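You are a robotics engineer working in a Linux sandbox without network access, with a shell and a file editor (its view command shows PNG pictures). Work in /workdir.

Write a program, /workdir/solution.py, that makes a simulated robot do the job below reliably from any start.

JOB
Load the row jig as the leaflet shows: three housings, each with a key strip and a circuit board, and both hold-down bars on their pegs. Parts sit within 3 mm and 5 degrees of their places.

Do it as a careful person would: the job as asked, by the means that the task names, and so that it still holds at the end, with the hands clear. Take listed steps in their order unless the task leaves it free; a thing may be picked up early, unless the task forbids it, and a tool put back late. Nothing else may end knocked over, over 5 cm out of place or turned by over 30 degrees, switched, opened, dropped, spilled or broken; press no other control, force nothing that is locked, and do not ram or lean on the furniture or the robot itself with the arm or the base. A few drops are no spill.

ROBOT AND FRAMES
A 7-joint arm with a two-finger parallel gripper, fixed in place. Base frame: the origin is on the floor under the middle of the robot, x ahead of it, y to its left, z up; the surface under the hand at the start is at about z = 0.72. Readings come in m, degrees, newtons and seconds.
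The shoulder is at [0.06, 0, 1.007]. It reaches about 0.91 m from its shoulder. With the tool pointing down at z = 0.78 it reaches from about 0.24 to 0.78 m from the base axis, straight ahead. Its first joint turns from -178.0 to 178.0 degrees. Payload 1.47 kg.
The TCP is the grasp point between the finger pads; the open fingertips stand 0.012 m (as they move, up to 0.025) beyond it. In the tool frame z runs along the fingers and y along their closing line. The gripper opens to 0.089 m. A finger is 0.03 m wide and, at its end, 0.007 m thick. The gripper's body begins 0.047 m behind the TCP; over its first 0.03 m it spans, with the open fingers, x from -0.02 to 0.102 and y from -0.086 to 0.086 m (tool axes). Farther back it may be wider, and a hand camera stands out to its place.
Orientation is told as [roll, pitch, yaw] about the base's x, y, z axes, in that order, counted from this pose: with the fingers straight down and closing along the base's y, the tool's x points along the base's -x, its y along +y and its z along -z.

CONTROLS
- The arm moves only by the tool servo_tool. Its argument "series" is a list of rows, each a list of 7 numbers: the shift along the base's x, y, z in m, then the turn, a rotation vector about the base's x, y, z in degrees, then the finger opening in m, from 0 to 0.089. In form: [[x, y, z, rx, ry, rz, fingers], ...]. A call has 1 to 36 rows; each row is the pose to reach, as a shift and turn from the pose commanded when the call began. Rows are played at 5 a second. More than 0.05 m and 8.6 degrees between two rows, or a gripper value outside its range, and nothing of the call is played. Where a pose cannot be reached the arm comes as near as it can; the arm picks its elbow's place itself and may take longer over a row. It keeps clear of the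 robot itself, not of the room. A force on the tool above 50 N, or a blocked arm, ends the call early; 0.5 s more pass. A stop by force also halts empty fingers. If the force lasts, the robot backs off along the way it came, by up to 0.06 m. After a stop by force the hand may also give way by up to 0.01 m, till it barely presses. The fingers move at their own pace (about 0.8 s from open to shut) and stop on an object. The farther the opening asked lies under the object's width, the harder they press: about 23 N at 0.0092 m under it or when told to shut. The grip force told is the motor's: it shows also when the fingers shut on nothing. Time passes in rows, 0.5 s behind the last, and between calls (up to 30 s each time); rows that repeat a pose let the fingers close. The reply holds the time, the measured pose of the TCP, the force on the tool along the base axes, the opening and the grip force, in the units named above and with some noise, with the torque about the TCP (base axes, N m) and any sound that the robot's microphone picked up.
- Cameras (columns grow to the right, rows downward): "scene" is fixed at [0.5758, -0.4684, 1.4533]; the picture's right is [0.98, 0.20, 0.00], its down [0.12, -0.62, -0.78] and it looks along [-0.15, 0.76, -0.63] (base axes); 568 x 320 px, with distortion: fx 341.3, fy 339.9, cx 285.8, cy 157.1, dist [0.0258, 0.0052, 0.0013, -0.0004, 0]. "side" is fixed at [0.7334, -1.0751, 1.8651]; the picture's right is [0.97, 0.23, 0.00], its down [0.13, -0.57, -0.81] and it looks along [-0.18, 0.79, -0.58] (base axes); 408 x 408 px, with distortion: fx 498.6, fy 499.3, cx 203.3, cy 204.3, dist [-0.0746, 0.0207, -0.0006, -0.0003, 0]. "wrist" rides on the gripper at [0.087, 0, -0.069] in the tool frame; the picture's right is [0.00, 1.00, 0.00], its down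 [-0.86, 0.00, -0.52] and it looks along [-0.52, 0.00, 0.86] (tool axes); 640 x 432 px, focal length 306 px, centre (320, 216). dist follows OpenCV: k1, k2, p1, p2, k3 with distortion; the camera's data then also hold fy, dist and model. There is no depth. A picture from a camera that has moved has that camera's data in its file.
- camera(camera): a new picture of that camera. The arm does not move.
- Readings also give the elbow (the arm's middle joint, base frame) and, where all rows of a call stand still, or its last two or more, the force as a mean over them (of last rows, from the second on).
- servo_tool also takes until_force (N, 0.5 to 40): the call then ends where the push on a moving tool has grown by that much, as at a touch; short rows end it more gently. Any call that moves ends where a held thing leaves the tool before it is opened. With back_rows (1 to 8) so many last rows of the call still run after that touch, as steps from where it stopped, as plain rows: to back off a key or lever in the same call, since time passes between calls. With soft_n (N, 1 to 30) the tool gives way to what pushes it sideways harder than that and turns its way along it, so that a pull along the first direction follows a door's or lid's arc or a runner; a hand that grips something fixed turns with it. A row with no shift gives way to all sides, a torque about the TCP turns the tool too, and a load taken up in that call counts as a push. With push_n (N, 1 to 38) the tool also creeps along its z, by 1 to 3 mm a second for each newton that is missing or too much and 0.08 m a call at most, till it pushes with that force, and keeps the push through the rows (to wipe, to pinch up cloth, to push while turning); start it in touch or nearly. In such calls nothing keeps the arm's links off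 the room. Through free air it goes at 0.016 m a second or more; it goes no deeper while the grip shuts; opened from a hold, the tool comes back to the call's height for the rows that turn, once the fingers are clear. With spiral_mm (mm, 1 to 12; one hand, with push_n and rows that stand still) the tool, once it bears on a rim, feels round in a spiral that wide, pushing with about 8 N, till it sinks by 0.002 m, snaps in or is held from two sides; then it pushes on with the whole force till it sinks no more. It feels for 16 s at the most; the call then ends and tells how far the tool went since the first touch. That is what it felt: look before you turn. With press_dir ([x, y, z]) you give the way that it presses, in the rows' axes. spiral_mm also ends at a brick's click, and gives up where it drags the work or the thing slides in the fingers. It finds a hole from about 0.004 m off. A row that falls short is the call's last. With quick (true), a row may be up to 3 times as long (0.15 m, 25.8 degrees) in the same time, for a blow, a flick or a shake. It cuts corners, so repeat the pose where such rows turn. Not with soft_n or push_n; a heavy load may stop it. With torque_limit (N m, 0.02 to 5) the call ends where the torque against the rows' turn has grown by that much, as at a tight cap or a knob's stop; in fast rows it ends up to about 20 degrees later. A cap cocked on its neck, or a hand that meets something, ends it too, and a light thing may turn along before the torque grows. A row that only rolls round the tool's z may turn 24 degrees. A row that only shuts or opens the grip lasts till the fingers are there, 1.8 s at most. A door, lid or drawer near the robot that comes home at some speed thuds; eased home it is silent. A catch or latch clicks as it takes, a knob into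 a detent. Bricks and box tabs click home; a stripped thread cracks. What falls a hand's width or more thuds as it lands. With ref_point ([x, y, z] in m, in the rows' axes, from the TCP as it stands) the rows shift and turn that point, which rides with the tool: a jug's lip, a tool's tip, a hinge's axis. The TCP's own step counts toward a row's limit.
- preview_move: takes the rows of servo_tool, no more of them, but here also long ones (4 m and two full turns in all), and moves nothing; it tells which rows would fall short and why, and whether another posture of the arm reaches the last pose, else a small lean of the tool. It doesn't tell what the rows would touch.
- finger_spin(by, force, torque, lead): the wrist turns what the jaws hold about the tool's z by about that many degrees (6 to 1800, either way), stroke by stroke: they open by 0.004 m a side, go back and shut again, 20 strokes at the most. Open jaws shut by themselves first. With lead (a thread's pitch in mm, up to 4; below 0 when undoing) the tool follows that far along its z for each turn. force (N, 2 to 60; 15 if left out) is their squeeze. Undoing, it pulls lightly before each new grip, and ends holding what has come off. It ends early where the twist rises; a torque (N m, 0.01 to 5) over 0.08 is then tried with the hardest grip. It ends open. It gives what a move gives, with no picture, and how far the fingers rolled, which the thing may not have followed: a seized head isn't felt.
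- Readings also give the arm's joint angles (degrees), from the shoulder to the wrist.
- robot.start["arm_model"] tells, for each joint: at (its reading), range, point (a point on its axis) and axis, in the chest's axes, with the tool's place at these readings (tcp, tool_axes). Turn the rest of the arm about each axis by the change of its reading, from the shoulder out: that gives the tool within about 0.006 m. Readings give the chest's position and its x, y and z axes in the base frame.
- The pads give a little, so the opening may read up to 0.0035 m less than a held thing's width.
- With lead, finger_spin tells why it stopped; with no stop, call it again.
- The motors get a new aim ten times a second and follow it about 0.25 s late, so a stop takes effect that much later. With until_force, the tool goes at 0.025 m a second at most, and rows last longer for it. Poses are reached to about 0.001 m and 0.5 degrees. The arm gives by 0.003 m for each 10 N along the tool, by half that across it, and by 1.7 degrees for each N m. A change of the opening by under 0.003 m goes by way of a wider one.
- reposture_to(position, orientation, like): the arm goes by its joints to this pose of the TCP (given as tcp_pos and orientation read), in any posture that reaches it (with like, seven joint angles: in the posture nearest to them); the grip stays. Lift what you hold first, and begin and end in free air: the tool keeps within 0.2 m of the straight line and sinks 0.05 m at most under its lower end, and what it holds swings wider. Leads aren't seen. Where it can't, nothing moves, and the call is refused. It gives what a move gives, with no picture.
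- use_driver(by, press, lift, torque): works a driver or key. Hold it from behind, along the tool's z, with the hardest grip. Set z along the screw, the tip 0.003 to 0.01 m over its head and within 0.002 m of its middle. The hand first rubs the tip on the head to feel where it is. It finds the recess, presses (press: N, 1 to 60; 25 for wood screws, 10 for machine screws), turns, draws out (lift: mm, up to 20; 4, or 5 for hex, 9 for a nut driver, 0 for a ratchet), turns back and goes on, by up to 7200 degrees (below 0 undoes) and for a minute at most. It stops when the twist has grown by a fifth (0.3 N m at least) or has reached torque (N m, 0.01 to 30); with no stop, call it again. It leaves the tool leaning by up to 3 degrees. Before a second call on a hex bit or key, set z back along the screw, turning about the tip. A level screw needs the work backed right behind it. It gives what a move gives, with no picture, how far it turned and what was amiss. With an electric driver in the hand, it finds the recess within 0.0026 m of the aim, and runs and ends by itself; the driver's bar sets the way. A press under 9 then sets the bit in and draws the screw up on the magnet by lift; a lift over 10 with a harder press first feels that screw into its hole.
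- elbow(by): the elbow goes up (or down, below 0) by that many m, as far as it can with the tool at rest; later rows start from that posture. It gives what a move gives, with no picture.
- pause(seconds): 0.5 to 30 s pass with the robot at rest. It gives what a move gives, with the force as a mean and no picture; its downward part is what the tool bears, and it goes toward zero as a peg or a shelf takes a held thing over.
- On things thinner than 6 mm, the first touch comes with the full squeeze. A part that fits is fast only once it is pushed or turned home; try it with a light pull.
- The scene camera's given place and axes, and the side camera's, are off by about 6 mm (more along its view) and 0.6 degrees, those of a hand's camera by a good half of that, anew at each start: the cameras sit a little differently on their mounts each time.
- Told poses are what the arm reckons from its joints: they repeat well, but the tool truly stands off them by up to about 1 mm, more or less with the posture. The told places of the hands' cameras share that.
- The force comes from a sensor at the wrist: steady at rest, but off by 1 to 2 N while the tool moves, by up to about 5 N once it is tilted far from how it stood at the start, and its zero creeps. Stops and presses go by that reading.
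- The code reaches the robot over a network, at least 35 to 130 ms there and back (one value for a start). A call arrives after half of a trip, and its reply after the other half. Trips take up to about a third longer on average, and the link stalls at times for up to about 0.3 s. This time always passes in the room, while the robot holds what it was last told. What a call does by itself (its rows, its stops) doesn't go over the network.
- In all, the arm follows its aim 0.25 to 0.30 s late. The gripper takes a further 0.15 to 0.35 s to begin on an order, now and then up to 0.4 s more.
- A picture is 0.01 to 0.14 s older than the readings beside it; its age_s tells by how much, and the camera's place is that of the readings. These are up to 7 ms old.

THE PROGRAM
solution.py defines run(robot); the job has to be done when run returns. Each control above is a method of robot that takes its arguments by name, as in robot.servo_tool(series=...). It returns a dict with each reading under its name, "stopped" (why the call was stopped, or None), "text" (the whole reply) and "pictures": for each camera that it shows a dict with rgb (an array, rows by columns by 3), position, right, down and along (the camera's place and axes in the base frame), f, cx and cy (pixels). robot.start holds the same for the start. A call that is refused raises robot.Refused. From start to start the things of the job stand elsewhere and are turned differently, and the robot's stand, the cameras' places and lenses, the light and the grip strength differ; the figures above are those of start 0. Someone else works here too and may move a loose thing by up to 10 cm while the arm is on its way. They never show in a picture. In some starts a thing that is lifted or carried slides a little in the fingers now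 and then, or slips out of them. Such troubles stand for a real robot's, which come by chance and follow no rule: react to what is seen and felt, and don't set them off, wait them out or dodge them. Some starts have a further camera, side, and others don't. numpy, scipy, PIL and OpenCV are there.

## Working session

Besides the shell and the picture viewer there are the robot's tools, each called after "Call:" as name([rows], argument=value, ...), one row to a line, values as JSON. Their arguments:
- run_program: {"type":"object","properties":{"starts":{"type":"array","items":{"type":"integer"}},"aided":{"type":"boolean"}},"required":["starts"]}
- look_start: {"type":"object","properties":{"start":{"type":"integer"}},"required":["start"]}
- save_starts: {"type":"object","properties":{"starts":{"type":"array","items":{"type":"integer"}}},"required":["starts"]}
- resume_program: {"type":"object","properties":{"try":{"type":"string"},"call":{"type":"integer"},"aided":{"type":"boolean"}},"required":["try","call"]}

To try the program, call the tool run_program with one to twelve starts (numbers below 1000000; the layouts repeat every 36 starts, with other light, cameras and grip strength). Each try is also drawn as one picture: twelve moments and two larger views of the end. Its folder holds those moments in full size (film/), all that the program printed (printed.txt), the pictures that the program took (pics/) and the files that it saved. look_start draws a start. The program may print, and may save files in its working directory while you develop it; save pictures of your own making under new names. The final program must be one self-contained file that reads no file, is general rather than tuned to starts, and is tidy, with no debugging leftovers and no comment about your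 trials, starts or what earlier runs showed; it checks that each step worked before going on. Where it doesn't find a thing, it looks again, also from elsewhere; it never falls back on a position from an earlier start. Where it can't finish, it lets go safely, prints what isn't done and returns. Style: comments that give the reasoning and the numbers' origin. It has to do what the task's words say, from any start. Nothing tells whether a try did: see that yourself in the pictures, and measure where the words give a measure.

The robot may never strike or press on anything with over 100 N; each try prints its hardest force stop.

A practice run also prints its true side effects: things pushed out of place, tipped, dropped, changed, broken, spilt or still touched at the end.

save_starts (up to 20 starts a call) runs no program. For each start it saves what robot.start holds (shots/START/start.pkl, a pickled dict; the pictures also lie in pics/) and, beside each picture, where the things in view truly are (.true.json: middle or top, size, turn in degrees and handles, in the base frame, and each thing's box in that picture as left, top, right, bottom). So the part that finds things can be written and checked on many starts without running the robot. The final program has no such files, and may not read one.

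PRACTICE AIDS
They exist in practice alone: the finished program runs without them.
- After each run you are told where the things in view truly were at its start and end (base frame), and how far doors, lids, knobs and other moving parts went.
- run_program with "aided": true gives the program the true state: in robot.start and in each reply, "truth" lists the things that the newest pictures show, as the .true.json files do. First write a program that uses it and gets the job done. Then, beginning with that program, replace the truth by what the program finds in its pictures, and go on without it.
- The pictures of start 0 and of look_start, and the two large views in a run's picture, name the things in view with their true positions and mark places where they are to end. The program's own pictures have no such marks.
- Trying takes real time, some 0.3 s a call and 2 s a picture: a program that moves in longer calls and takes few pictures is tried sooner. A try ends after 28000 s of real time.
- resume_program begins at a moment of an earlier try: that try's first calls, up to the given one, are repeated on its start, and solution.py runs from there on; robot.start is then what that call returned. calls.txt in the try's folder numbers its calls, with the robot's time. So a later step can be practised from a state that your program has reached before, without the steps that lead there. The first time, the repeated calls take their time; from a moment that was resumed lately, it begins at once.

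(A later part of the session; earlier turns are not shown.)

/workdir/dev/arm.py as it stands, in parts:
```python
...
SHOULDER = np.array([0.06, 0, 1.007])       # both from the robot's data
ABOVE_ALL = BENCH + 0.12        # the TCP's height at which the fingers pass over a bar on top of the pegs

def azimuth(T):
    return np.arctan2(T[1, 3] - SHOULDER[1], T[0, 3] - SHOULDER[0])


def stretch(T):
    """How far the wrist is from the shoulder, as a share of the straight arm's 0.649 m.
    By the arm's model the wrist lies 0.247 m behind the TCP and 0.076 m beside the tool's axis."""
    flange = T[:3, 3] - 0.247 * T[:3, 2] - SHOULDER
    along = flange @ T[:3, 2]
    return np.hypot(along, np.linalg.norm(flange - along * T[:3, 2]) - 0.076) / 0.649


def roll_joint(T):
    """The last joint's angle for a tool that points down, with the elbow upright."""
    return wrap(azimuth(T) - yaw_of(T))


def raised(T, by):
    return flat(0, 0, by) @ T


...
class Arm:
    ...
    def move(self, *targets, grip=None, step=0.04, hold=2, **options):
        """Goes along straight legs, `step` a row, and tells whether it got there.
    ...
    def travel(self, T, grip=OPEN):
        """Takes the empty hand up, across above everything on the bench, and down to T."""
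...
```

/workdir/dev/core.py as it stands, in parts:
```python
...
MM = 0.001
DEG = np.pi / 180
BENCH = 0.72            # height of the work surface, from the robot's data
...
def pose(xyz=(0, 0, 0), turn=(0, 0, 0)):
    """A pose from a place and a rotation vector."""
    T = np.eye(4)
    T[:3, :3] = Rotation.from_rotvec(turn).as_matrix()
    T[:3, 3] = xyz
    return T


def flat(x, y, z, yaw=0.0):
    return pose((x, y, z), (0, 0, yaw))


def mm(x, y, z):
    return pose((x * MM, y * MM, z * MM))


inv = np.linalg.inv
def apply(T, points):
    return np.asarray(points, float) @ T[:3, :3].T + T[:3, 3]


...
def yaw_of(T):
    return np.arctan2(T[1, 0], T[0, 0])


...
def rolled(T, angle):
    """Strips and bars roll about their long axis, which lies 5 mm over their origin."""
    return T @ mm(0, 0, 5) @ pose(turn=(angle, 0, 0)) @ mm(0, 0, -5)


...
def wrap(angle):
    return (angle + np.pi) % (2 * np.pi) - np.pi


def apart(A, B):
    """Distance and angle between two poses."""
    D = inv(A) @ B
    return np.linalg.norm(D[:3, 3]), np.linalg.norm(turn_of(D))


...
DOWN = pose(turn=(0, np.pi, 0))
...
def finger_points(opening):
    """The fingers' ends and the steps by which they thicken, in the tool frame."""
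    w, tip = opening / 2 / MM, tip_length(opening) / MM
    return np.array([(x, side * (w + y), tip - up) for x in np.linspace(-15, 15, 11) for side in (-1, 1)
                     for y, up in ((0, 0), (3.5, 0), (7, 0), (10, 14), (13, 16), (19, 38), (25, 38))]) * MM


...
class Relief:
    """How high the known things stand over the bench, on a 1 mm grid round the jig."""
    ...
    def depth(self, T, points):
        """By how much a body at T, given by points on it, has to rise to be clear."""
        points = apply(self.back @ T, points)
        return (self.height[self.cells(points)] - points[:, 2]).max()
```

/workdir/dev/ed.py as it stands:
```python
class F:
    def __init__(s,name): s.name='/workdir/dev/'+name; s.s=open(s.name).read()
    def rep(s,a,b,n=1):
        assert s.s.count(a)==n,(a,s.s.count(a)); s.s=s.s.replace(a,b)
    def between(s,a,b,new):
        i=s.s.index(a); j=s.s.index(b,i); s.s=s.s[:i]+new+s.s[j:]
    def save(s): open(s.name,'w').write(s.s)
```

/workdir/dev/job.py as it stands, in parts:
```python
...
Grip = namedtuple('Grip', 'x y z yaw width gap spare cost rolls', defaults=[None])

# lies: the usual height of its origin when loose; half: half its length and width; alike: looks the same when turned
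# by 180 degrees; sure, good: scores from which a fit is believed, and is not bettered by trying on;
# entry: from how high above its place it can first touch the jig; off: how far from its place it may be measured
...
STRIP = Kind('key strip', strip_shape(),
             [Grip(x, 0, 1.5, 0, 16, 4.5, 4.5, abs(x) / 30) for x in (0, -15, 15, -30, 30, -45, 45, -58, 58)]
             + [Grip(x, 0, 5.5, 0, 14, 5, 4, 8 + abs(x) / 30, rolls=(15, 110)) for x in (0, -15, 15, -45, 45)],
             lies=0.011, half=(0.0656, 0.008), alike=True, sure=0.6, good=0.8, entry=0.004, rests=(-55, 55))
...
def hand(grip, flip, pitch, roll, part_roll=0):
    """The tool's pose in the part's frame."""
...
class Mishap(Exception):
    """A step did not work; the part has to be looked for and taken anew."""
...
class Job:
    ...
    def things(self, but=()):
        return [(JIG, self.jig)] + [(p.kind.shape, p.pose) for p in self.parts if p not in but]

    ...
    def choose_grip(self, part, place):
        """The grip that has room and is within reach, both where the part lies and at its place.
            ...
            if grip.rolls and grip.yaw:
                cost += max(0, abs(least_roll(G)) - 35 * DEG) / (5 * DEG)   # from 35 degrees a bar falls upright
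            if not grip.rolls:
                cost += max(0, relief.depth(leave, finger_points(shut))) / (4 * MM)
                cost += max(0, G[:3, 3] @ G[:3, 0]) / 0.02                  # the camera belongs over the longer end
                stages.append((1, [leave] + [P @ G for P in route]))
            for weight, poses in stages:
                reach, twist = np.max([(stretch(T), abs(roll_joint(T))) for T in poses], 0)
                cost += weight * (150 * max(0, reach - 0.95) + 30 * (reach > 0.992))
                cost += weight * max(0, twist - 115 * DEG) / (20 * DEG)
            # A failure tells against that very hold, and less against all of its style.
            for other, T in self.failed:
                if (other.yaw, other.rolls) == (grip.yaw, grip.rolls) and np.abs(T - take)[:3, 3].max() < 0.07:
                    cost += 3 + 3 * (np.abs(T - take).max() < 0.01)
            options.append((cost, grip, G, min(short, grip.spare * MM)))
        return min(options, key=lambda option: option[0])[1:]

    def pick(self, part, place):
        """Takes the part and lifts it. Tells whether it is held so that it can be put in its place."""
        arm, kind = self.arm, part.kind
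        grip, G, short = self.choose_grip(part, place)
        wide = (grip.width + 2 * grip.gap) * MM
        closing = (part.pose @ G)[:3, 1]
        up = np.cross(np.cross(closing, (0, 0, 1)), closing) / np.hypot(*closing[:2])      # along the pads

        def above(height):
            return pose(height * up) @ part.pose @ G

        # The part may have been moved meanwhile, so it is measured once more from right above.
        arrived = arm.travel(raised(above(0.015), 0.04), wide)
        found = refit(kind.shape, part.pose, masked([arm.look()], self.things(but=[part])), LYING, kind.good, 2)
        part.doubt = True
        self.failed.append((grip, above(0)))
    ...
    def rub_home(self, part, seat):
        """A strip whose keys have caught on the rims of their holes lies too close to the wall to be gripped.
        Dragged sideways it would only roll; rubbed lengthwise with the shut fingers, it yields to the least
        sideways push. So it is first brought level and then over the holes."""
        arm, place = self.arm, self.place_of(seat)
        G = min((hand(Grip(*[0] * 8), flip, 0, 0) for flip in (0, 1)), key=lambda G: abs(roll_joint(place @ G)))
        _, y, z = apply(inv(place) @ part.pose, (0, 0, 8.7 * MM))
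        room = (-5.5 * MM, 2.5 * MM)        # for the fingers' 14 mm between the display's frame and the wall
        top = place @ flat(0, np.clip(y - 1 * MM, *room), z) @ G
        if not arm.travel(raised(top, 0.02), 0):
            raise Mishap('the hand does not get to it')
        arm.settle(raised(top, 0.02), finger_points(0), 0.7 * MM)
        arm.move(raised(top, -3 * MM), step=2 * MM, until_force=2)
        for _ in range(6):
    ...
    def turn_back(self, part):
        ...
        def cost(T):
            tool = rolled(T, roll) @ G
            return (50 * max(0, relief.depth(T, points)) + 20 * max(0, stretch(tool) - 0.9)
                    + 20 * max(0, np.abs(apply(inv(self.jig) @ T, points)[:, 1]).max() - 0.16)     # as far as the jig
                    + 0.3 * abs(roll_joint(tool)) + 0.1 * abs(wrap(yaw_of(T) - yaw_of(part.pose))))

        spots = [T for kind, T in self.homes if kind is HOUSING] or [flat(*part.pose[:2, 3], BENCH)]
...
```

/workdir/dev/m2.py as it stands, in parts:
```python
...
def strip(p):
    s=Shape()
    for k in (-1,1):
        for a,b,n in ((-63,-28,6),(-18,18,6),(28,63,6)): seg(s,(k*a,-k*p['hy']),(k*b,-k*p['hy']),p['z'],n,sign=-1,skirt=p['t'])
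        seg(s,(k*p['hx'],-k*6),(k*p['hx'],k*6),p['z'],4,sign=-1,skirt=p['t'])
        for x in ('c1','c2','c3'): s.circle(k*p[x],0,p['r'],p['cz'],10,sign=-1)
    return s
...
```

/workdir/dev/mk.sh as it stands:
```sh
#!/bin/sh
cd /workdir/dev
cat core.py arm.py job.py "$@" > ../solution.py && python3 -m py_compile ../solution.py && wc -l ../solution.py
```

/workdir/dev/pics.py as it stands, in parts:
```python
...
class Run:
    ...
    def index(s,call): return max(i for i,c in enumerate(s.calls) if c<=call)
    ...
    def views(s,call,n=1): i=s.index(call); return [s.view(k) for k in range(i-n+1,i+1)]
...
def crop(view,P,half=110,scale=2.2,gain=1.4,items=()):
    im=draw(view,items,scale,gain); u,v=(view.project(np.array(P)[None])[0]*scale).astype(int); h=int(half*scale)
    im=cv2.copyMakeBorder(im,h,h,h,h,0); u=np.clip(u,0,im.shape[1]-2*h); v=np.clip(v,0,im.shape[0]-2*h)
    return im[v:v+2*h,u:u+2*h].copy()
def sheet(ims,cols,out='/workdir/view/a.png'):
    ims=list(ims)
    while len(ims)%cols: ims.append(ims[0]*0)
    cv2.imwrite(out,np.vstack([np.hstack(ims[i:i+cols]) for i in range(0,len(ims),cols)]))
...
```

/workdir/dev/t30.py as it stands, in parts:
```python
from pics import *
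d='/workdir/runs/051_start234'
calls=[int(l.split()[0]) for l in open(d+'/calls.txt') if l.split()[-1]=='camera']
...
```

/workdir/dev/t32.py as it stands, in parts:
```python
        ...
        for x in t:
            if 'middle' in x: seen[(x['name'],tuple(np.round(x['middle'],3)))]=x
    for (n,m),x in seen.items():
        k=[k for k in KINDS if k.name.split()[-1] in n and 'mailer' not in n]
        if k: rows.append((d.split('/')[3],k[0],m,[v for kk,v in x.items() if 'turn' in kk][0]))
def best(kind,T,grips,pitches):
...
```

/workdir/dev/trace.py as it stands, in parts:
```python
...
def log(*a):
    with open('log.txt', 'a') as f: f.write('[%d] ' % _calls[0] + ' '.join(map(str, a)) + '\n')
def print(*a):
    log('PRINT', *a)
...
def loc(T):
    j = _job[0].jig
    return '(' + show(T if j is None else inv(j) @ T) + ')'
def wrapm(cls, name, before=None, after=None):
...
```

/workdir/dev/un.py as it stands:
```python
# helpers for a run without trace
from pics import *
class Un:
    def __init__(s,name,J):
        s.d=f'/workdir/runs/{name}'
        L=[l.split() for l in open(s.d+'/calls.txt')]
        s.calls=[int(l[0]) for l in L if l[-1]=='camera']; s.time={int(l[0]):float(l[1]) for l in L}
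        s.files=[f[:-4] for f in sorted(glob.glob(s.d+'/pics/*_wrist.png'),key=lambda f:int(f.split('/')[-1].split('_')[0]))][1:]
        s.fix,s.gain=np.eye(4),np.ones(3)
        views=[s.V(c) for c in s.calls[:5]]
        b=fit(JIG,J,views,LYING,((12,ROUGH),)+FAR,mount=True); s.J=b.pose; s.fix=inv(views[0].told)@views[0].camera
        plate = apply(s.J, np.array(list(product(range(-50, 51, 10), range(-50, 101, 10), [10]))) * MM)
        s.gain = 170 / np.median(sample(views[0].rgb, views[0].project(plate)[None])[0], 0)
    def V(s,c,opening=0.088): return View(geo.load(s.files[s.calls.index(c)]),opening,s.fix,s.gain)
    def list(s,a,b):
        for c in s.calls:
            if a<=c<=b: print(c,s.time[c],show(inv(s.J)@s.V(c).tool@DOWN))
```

```bash
cd /workdir; head -c 700 shots/29/pics/*scene*.true.json; echo; sed -n '163,169p' runs/056_start351/calls.txt; cd dev; python3 - <<'E'
from un import *
ims=[]
for name,J in (('051_start234',(0.389,0.361)),('051_start246',(0.46,0.29))):
    r=Un(name,flat(*J,BENCH,-45*DEG))
    cs=[c for c in r.calls if np.linalg.norm((inv(r.J)@r.V(c).tool)[:3,3]-np.array([0.262,0.15,0.09]))<0.02]
    c=cs[0]; i=r.calls.index(c); print(name,cs); r.list(c,r.calls[i+5])
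    for c in (c,r.calls[i+2]):
        im=crop(r.V(c),apply(r.J,np.array([262,140,20])*MM),half=110,scale=1.7,gain=1.1); cv2.putText(im,f'{name}:{c}',(5,15),0,0.5,(0,255,255),1); ims.append(im)
r=Run('056_start351')
for c in (165,173):
    im=crop(r.views(c)[0],apply(r.J,np.array([262,140,20])*MM),half=110,scale=1.7,gain=1.1); cv2.putText(im,f'351:{c}',(5,15),0,0.5,(0,255,255),1); ims.append(im)
sheet(ims[0::2]+ims[1::2],3)
E
```

```text
{"time_s": 0.0, "things": [{"name": "control panel housing", "centre": [0.084, 0.584, 0.735], "size": [0.264, 0.07, 0.03], "yaw": -41.0, "tilt": 0, "foot_top_z": [0.72, 0.75], "box": [254, 206, 319, 300]}, {"name": "rubber key strip", "centre": [0.632, 0.313, 0.735], "size": [0.131, 0.016, 0.009], "yaw": -47.0, "tilt": 0, "foot_top_z": [0.731, 0.74], "box": [313, 84, 333, 107]}, {"name": "display circuit board", "centre": [0.477, 0.167, 0.738], "size": [0.148, 0.059, 0.011], "yaw": -48.0, "tilt": 0, "foot_top_z": [0.733, 0.744], "box": [358, 103, 389, 130]}, {"name": "control panel housing", "centre": [0.165, 0.653, 0.735], "size": [0.264, 0.07, 0.03], "yaw": -47.0, "tilt": 0, "foot_top_z": 
163 261.1 s camera
164 264.8 s servo_tool
165 264.9 s camera
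166 267.8 s servo_tool
167 269.9 s servo_tool
168 271.1 s servo_tool
169 272.4 s servo_tool
051_start234 [187]
187 275.2 [261.4 146.7  92.2  -0.7   0.3 178.8]
194 286.1 [ 298.5   59.9  135.3    0.5   20.9 -180. ]
196 288.2 [243.  140.  136.2  -0.2  21.3 179.8]
198 290.2 [188.8  60.  135.7   0.   21.1 179.9]
200 294.2 [ 210.    95.7   92.6   -1.7    0.5 -174.4]
205 301.7 [ 210.3   95.9   56.9   -1.8    0.3 -174.1]
051_start246 [199]
199 303.0 [263.2 151.   95.6  -3.8  10.1 178.7]
206 313.3 [304.4  60.  136.6  -0.4  21.  180. ]
208 315.4 [ 249.3  140.2  135.7    0.1   20.8 -179.9]
210 317.4 [ 194.8   59.9  135.8    0.1   21.4 -180. ]
212 323.1 [ 261.   122.9   93.5   -2.3   -0.  -179.3]
217 331.1 [ 261.9  123.2   57.7   -2.2   -0.  -179.8]
```

View /workdir/view/a.png

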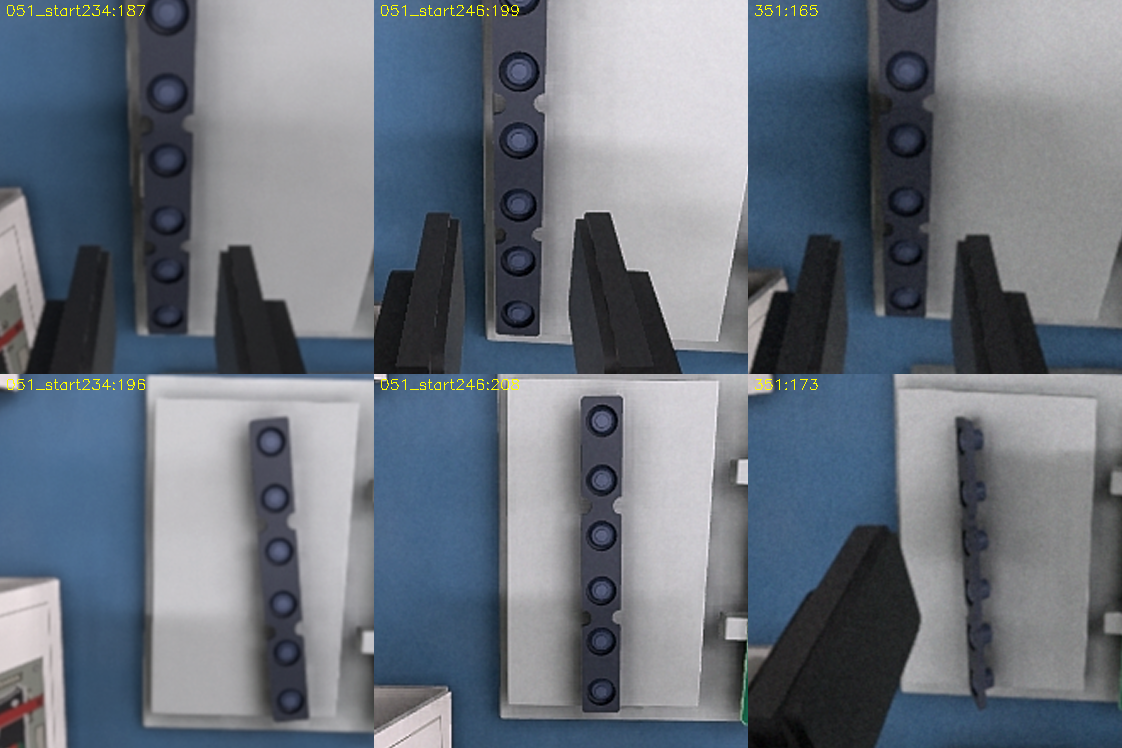

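```bash
cd /workdir/dev; sed -i "s/'middle'/'centre'/g; s/\[v for kk,v in x.items() if 'turn' in kk\]\[0\]/x['yaw']/" t32.py; python3 t32.py
```

```text
housing 29 r 0.837 off 43 0.97/0.94/0.89 1.05/1.02/0.97 1.12/1.09/1.04
housing 9 r 0.827 off 31 0.93/0.88/0.82 1.00/0.96/0.89 1.08/1.04/0.97
housing 10 r 0.800 off 15 0.86/0.82/0.74 0.94/0.89/0.81 1.01/0.97/0.89
housing 2 r 0.771 off 62 0.95/0.94/0.92 1.02/1.01/1.00 1.10/1.09/1.07
housing 34 r 0.759 off 60 0.92/0.91/0.89 0.99/0.98/0.96 1.07/1.06/1.03
housing 15 r 0.747 off 29 0.80/0.76/0.70 0.88/0.83/0.77 0.95/0.91/0.84
housing 1 r 0.738 off 52 0.86/0.84/0.81 0.93/0.91/0.88 1.01/0.98/0.95
key strip 32 r 0.758 off 67 0.94/0.94/0.94 1.02/1.02/1.02 1.09/1.09/1.09
key strip 26 r 0.748 off 68 0.93/0.93/0.93 1.01/1.01/1.01 1.08/1.08/1.08
key strip 0 r 0.738 off 71 0.93/0.94/0.94 1.01/1.01/1.01 1.08/1.08/1.08
key strip 1 r 0.736 off 69 0.92/0.93/0.93 1.00/1.00/1.00 1.07/1.07/1.07
key strip 24 r 0.735 off 68 0.91/0.92/0.92 0.99/0.99/0.99 1.06/1.06/1.06
key strip 30 r 0.729 off 62 0.87/0.87/0.87 0.95/0.94/0.94 1.03/1.02/1.02
key strip 32 r 0.726 off 67 0.90/0.90/0.90 0.97/0.97/0.97 1.05/1.05/1.05
circuit board 32 r 0.645 off 64 0.73/0.69/0.69 0.81/0.77/0.77 0.89/0.84/0.84
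circuit board 26 r 0.633 off 65 0.71/0.67/0.67 0.79/0.75/0.75 0.87/0.82/0.82
circuit board 30 r 0.621 off 58 0.71/0.67/0.67 0.79/0.75/0.75 0.87/0.83/0.83
circuit board 0 r 0.621 off 68 0.69/0.64/0.64 0.77/0.72/0.72 0.84/0.80/0.80
circuit board 24 r 0.621 off 65 0.69/0.65/0.65 0.77/0.73/0.73 0.85/0.81/0.81
circuit board 1 r 0.620 off 67 0.69/0.65/0.65 0.77/0.73/0.73 0.84/0.80/0.80
circuit board 2 r 0.610 off 67 0.67/0.63/0.63 0.75/0.71/0.71 0.83/0.79/0.79
hold-down bar 24 r 0.768 off 28 0.89/0.84/0.69 0.97/0.92/0.77 1.04/0.99/0.84
hold-down bar 29 r 0.741 off 48 0.88/0.85/0.76 0.96/0.93/0.84 1.03/1.00/0.91
hold-down bar 32 r 0.719 off 55 0.87/0.85/0.79 0.94/0.92/0.86 1.02/1.00/0.93
hold-down bar 26 r 0.717 off 66 0.89/0.89/0.87 0.97/0.96/0.94 1.04/1.04/1.01
hold-down bar 30 r 0.713 off 51 0.85/0.82/0.75 0.92/0.89/0.82 1.00/0.97/0.89
hold-down bar 0 r 0.713 off 56 0.86/0.84/0.79 0.93/0.91/0.86 1.01/0.99/0.93
hold-down bar 9 r 0.711 off 76 0.92/0.93/0.91 0.99/1.00/0.99 1.07/1.08/1.07
```

```bash
cd /workdir/dev; cat > e7.py <<'E'
from ed import F
f=F('job.py')
f.rep('''    def pick(self, part, place):
''','''    def draw_nearer(self, part):
        """Pulls in a part that no grip reaches. The shut fingers reach farther, since they can lean straight
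        outward; they go down behind it, or behind a wall of it, as near to its middle as the arm gets."""
        arm, points = self.arm, finger_points(0)
        middle, G = flat(*part.pose[:3, 3], azimuth(part.pose)), hand(SHUT, 0, -30 * DEG, 0)
        inward = -middle[:3, 0]
        everything = Relief(self.jig, self.things(), margin=4)
        itself = Relief(self.jig, [(part.kind.shape, part.pose)])

        def cost(T):
            # 5 mm up, the tips are over a housing's floor and below the top of a strip.
            hooks = everything.depth(T, points) < 5 * MM < itself.depth(pose(0.02 * inward) @ T, points)
            return (not hooks) + 10 * max(0, stretch(T) - 0.97) + apart(T, middle)[0]

        down = min((middle @ mm(x, y, 0) @ G for x, y in product(range(-140, 141, 7), repeat=2)), key=cost)
        if arm.travel(raised(down, 0.04), 0):
            arm.move(down, step=3 * MM, until_force=3)
            arm.move(raised(arm.tool, 2 * MM))
            arm.move(pose(0.08 * inward) @ arm.tool, step=5 * MM, until_force=8)
            part.pose = pose(0.06 * inward) @ part.pose
            arm.move(pose((0, 0, 0.035) - 0.01 * inward) @ arm.tool, step=0.015, hold=0)

    def pick(self, part, place):
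''')
f.rep('''        grip, G, short = self.choose_grip(part, place)
''','''        grip, G, short = self.choose_grip(part, place)
        if stretch(part.pose @ G) > REACH:
            self.draw_nearer(part)
            raise Mishap('it lay out of reach')
''')
f.rep('''30 * (reach > 0.992))''','''30 * (reach > REACH))''')
f.rep('''hand(Grip(*[0] * 8), flip, 0, 0)''','''hand(SHUT, flip, 0, 0)''')
f.rep('''
# lies: the usual height''','''SHUT = Grip(*[0] * 8)       # the shut fingertips, to push with

# lies: the usual height''')
f.rep('''            tool = rolled(T, roll) @ G
''','''            tool, turn = rolled(T, roll) @ G, abs(wrap(yaw_of(T) - yaw_of(part.pose)))
''')
f.rep('''                    + 0.3 * abs(roll_joint(tool)) + 0.1 * abs(wrap(yaw_of(T) - yaw_of(part.pose))))
''','''                    + 2 * (part.kind is STRIP and turn > 70 * DEG)      # it stays the way round that it was laid out
                    + 0.3 * abs(roll_joint(tool)) + 0.1 * turn)
''')
f.save()
f=F('arm.py')
f.rep('''ABOVE_ALL =''','''REACH = 0.992                   # the greatest stretch at which the arm is still trusted to get there
ABOVE_ALL =''')
f.save()
E
python3 e7.py; cat > gain317.py <<'E'

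def _g(s, r, t): s.arm.gain = np.array(GAIN)
wrapm(Job, 'find_jig', after=_g)
E
cat >> trace.py <<'E'
wrapm(Job, 'draw_nearer', before=lambda s, p: log('  DRAW', loc(p.pose)), after=lambda s, r, t, p: log('    drawn, tool', loc(s.arm.tool @ DOWN), 'stretch %.3f' % stretch(s.arm.tool), 'cpu %.1f' % t))
E
grep "jig True" ../runs/056_start317/log.txt; python3 - <<'E'
from pics import *
for r in (0.82,0.84,0.86,0.88): print(r, [round(stretch(flat(0.06+r,0,BENCH)@hand(SHUT,0,p*DEG,0)),3) for p in (-30,-40,30)])
E
```

```text
[10] jig True 389.3 431.7 720.2 0.0 0.0 -45.0 fix -0.6 1.1 0.6 0.3 -0.1 0.2 [1.2  1.2  1.37] cpu 0.8
0.82 [np.float64(0.962), np.float64(0.923), np.float64(1.371)]
0.84 [np.float64(0.992), np.float64(0.954), np.float64(1.402)]
0.86 [np.float64(1.023), np.float64(0.984), np.float64(1.433)]
0.88 [np.float64(1.053), np.float64(1.014), np.float64(1.464)]
```

```bash
cd /workdir/dev; sed -i 's/hand(SHUT, 0, -30 \* DEG, 0)/hand(SHUT, 0, -40 * DEG, 0)/' job.py; echo "GAIN=[1.2,1.2,1.37]" > cfg2.py; ./mk.sh trace.py cfg2.py gain317.py
```

```text
1478 ../solution.py
```

Call:
resume_program(try="056_start317", call=82)

```text
start 317: the program ran to its end; ended at 841 s after 496 calls; force stops 0; side effects: none; picture: runs/057_start317/film.png
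truly, at the start (base frame, m): control panel housing middle [0.084, 0.584, 0.735], turned -41.0 degrees; rubber key strip middle [0.632, 0.313, 0.735], turned -47.0 degrees; display circuit board middle [0.477, 0.167, 0.738], turned -48.0 degrees; control panel housing middle [0.165, 0.653, 0.735], turned -47.0 degrees; rubber key strip middle [0.658, 0.334, 0.735], turned -48.0 degrees; display circuit board middle [0.534, 0.22, 0.738], turned -46.0 degrees; control panel housing middle [0.318, 0.796, 0.735], turned 29.0 degrees; rubber key strip middle [0.684, 0.355, 0.735], turned -47.0 degrees; display circuit board middle [0.591, 0.273, 0.738], turned -48.0 degrees; hold-down bar middle [0.685, 0.136, 0.735], turned -29.0 degrees; hold-down bar middle [0.797, 0.072, 0.735], turned -42.0 degrees; foam parts rest middle [0.571, 0.253, 0.727], turned -47.0 degrees
truly, at the end (base frame, m): control panel housing middle [0.327, 0.369, 0.745], turned -45.0 degrees; rubber key strip middle [0.341, 0.384, 0.737], turned -45.0 degrees; display circuit board middle [0.328, 0.37, 0.747], turned -44.0 degrees; control panel housing middle [0.39, 0.431, 0.745], turned -45.0 degrees; rubber key strip middle [0.405, 0.446, 0.737], turned -44.0 degrees; display circuit board middle [0.452, 0.496, 0.747], turned -45.0 degrees; control panel housing middle [0.451, 0.495, 0.745], turned -45.0 degrees; rubber key strip middle [0.466, 0.51, 0.737], turned -44.0 degrees; display circuit board middle [0.392, 0.432, 0.747], turned -45.0 degrees; hold-down bar middle [0.323, 0.498, 0.765], turned -45.0 degrees; hold-down bar middle [0.455, 0.365, 0.765], turned -45.0 degrees; leaflet middle [0.609, 0.619, 0.853], turned -45.0 degrees; foam parts rest middle [0.571, 0.253, 0.727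], turned -47.0 degrees
truly, parts that move: mailer left inner wall turns from 90 (shut) to 0 (open) degrees: 0 at the start, 0 to 0 on the way, 0 at the end; mailer left wall top turns from 90 (shut) to 0 (open) degrees: 0 at the start, 0 to 0 on the way, 0 at the end; mailer left outer wall turns from 90 (shut) to 0 (open) degrees: 0 at the start, 0 to 0 on the way, 0 at the end
['[496] PRINT The jig is loaded.\n']
```

```bash
cd /workdir/runs; sed -n '/FILL back housing/,/FILL front key/p' 057_start317/log.txt | cut -c1-170 | grep -v elbow | head -40
```

```text
[36] FILL back housing t 191.9
[36]   grip (-384.6 233.2 -1.8 1.0 -0.2 73.5) (-50, 0, 3)   -59.3 -1.4 29.6 -5.8 29.9 177.1 short 0.8 stretch 1.071
[36]   DRAW (-384.6 233.2 -1.8 1.0 -0.2 73.5)
[38]     STOP stopped in row 16: the force on the tool changed by as much as was ask F [-2.9, 1.9, -1.2] g 0.0 J [87.5, 76.1, -14.0, 50.7, 20.8, 14.7, -5.4]
[41]     drawn, tool (-364.6 89.5 67.3 0.1 39.9 -59.0) stretch 0.853 cpu 0.2
[41] PRINT back housing: it lay out of reach
[41] FILL back housing t 219.0
[41]   recheck housing (-354.0 181.5 -1.7 1.0 -0.2 73.5)
[48]       fit 0.89 seen 2.47 (-364.5 178.7 -0.2 0.4 0.0 78.5) d -5.7 9.3 1.4 -0.5 0.3 5.0
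[48]   inspect  
[48]   grip (-364.5 178.7 -0.2 0.4 0.0 78.5) (-50, 0, 3)   -59.3 -1.4 29.6 -5.8 29.9 177.1 short 0.0 stretch 0.974
[50]       fit 0.95 seen 0.88 (-364.3 179.0 -0.4 0.4 -0.0 78.5) d 0.3 -0.1 -0.2 -0.0 -0.0 -0.0
[55]     watch True (-363.7 178.8 19.2 -0.0 -0.4 78.6) slide 0.0 0.3 -0.5 -0.1 -0.1 0.6 g 0.0698 J3,7 [-36.9, 51.8]
[56] PRINT back housing: the way is blocked
[60] FILL back housing t 249.5
[60]   recheck housing (-307.5 0.5 37.0 0.2 -0.0 16.0)
[69]       fit 0.34 seen 2.66 (-305.0 1.8 10.1 0.0 -8.9 17.3) d 2.7 0.5 -26.9 -0.2 -8.8 1.4
[69]   scan housing cpu 0.6 ['(-306.8 -0.5 -0.2 0.4 0.1 16.1)']
[69]   inspect  
[69]   grip (-306.8 -0.5 -0.2 0.4 0.1 16.1) (0, 0, 3)   6.4 -0.0 25.6 -0.0 20.0 -0.0 short 0.0 stretch 0.858
[71]       fit 0.86 seen 0.90 (-306.8 -0.3 -0.3 0.4 0.1 16.0) d 0.1 0.2 -0.1 0.0 -0.0 -0.0
[76]     watch True (-306.9 -1.2 19.0 0.4 -0.0 15.9) slide 0.2 -0.4 -0.2 -0.3 -0.6 0.2 g 0.0694 J3,7 [26.9, -79.4]
[78]     watch True (0.1 88.4 37.7 -0.5 -0.5 0.3) slide 0.1 0.0 -0.2 -0.1 -0.3 -0.0 g 0.0694 J3,7 [23.3, -94.4]
[87]     watch True (0.2 87.5 32.7 -0.1 -0.4 -0.2) slide 0.0 -0.0 0.0 -0.1 -0.0 0.0 g 0.0694 J3,7 [23.4, -94.5]
[89]     watch True (0.4 87.7 9.8 -0.2 -0.1 0.3) slide 0.0 -0.0 0.0 -0.1 -0.1 -0.0 g 0.0694 J3,7 [23.4, -95.7]
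[89]   put True 0.4 -0.3 -0.4 -0.2 -0.1 0.3
[92] FILL back housing t 295.5
[92]   recheck housing (-0.0 88.0 10.2 0.0 0.0 0.0)
[99]       fit 0.86 seen 2.69 (0.5 87.7 9.5 0.5 -0.1 0.4) d 0.5 -0.3 -0.7 0.5 -0.1 0.4
[99]   inspect  
[99] DONE back housing 0.5 -0.3 -0.7 0.5 -0.1 0.4
[105]   inspect ho-88.4:0.85/2.6 ho-0.5:0.82/2.9 ho88.0:0.86/2.4 
[105] FILL front key strip t 308.8
```

```bash
cd /workdir/dev && cp core.py core_v9.py && cp arm.py arm_v9.py && cp job.py job_v9.py && cat mk.sh && ./mk.sh && wc ../solution.py && awk 'length>120' ../solution.py | wc -l
```

```text
#!/bin/sh
cd /workdir/dev
cat core.py arm.py job.py "$@" > ../solution.py && python3 -m py_compile ../solution.py && wc -l ../solution.py
1378 ../solution.py
 1378 10358 73403 ../solution.py
0
```

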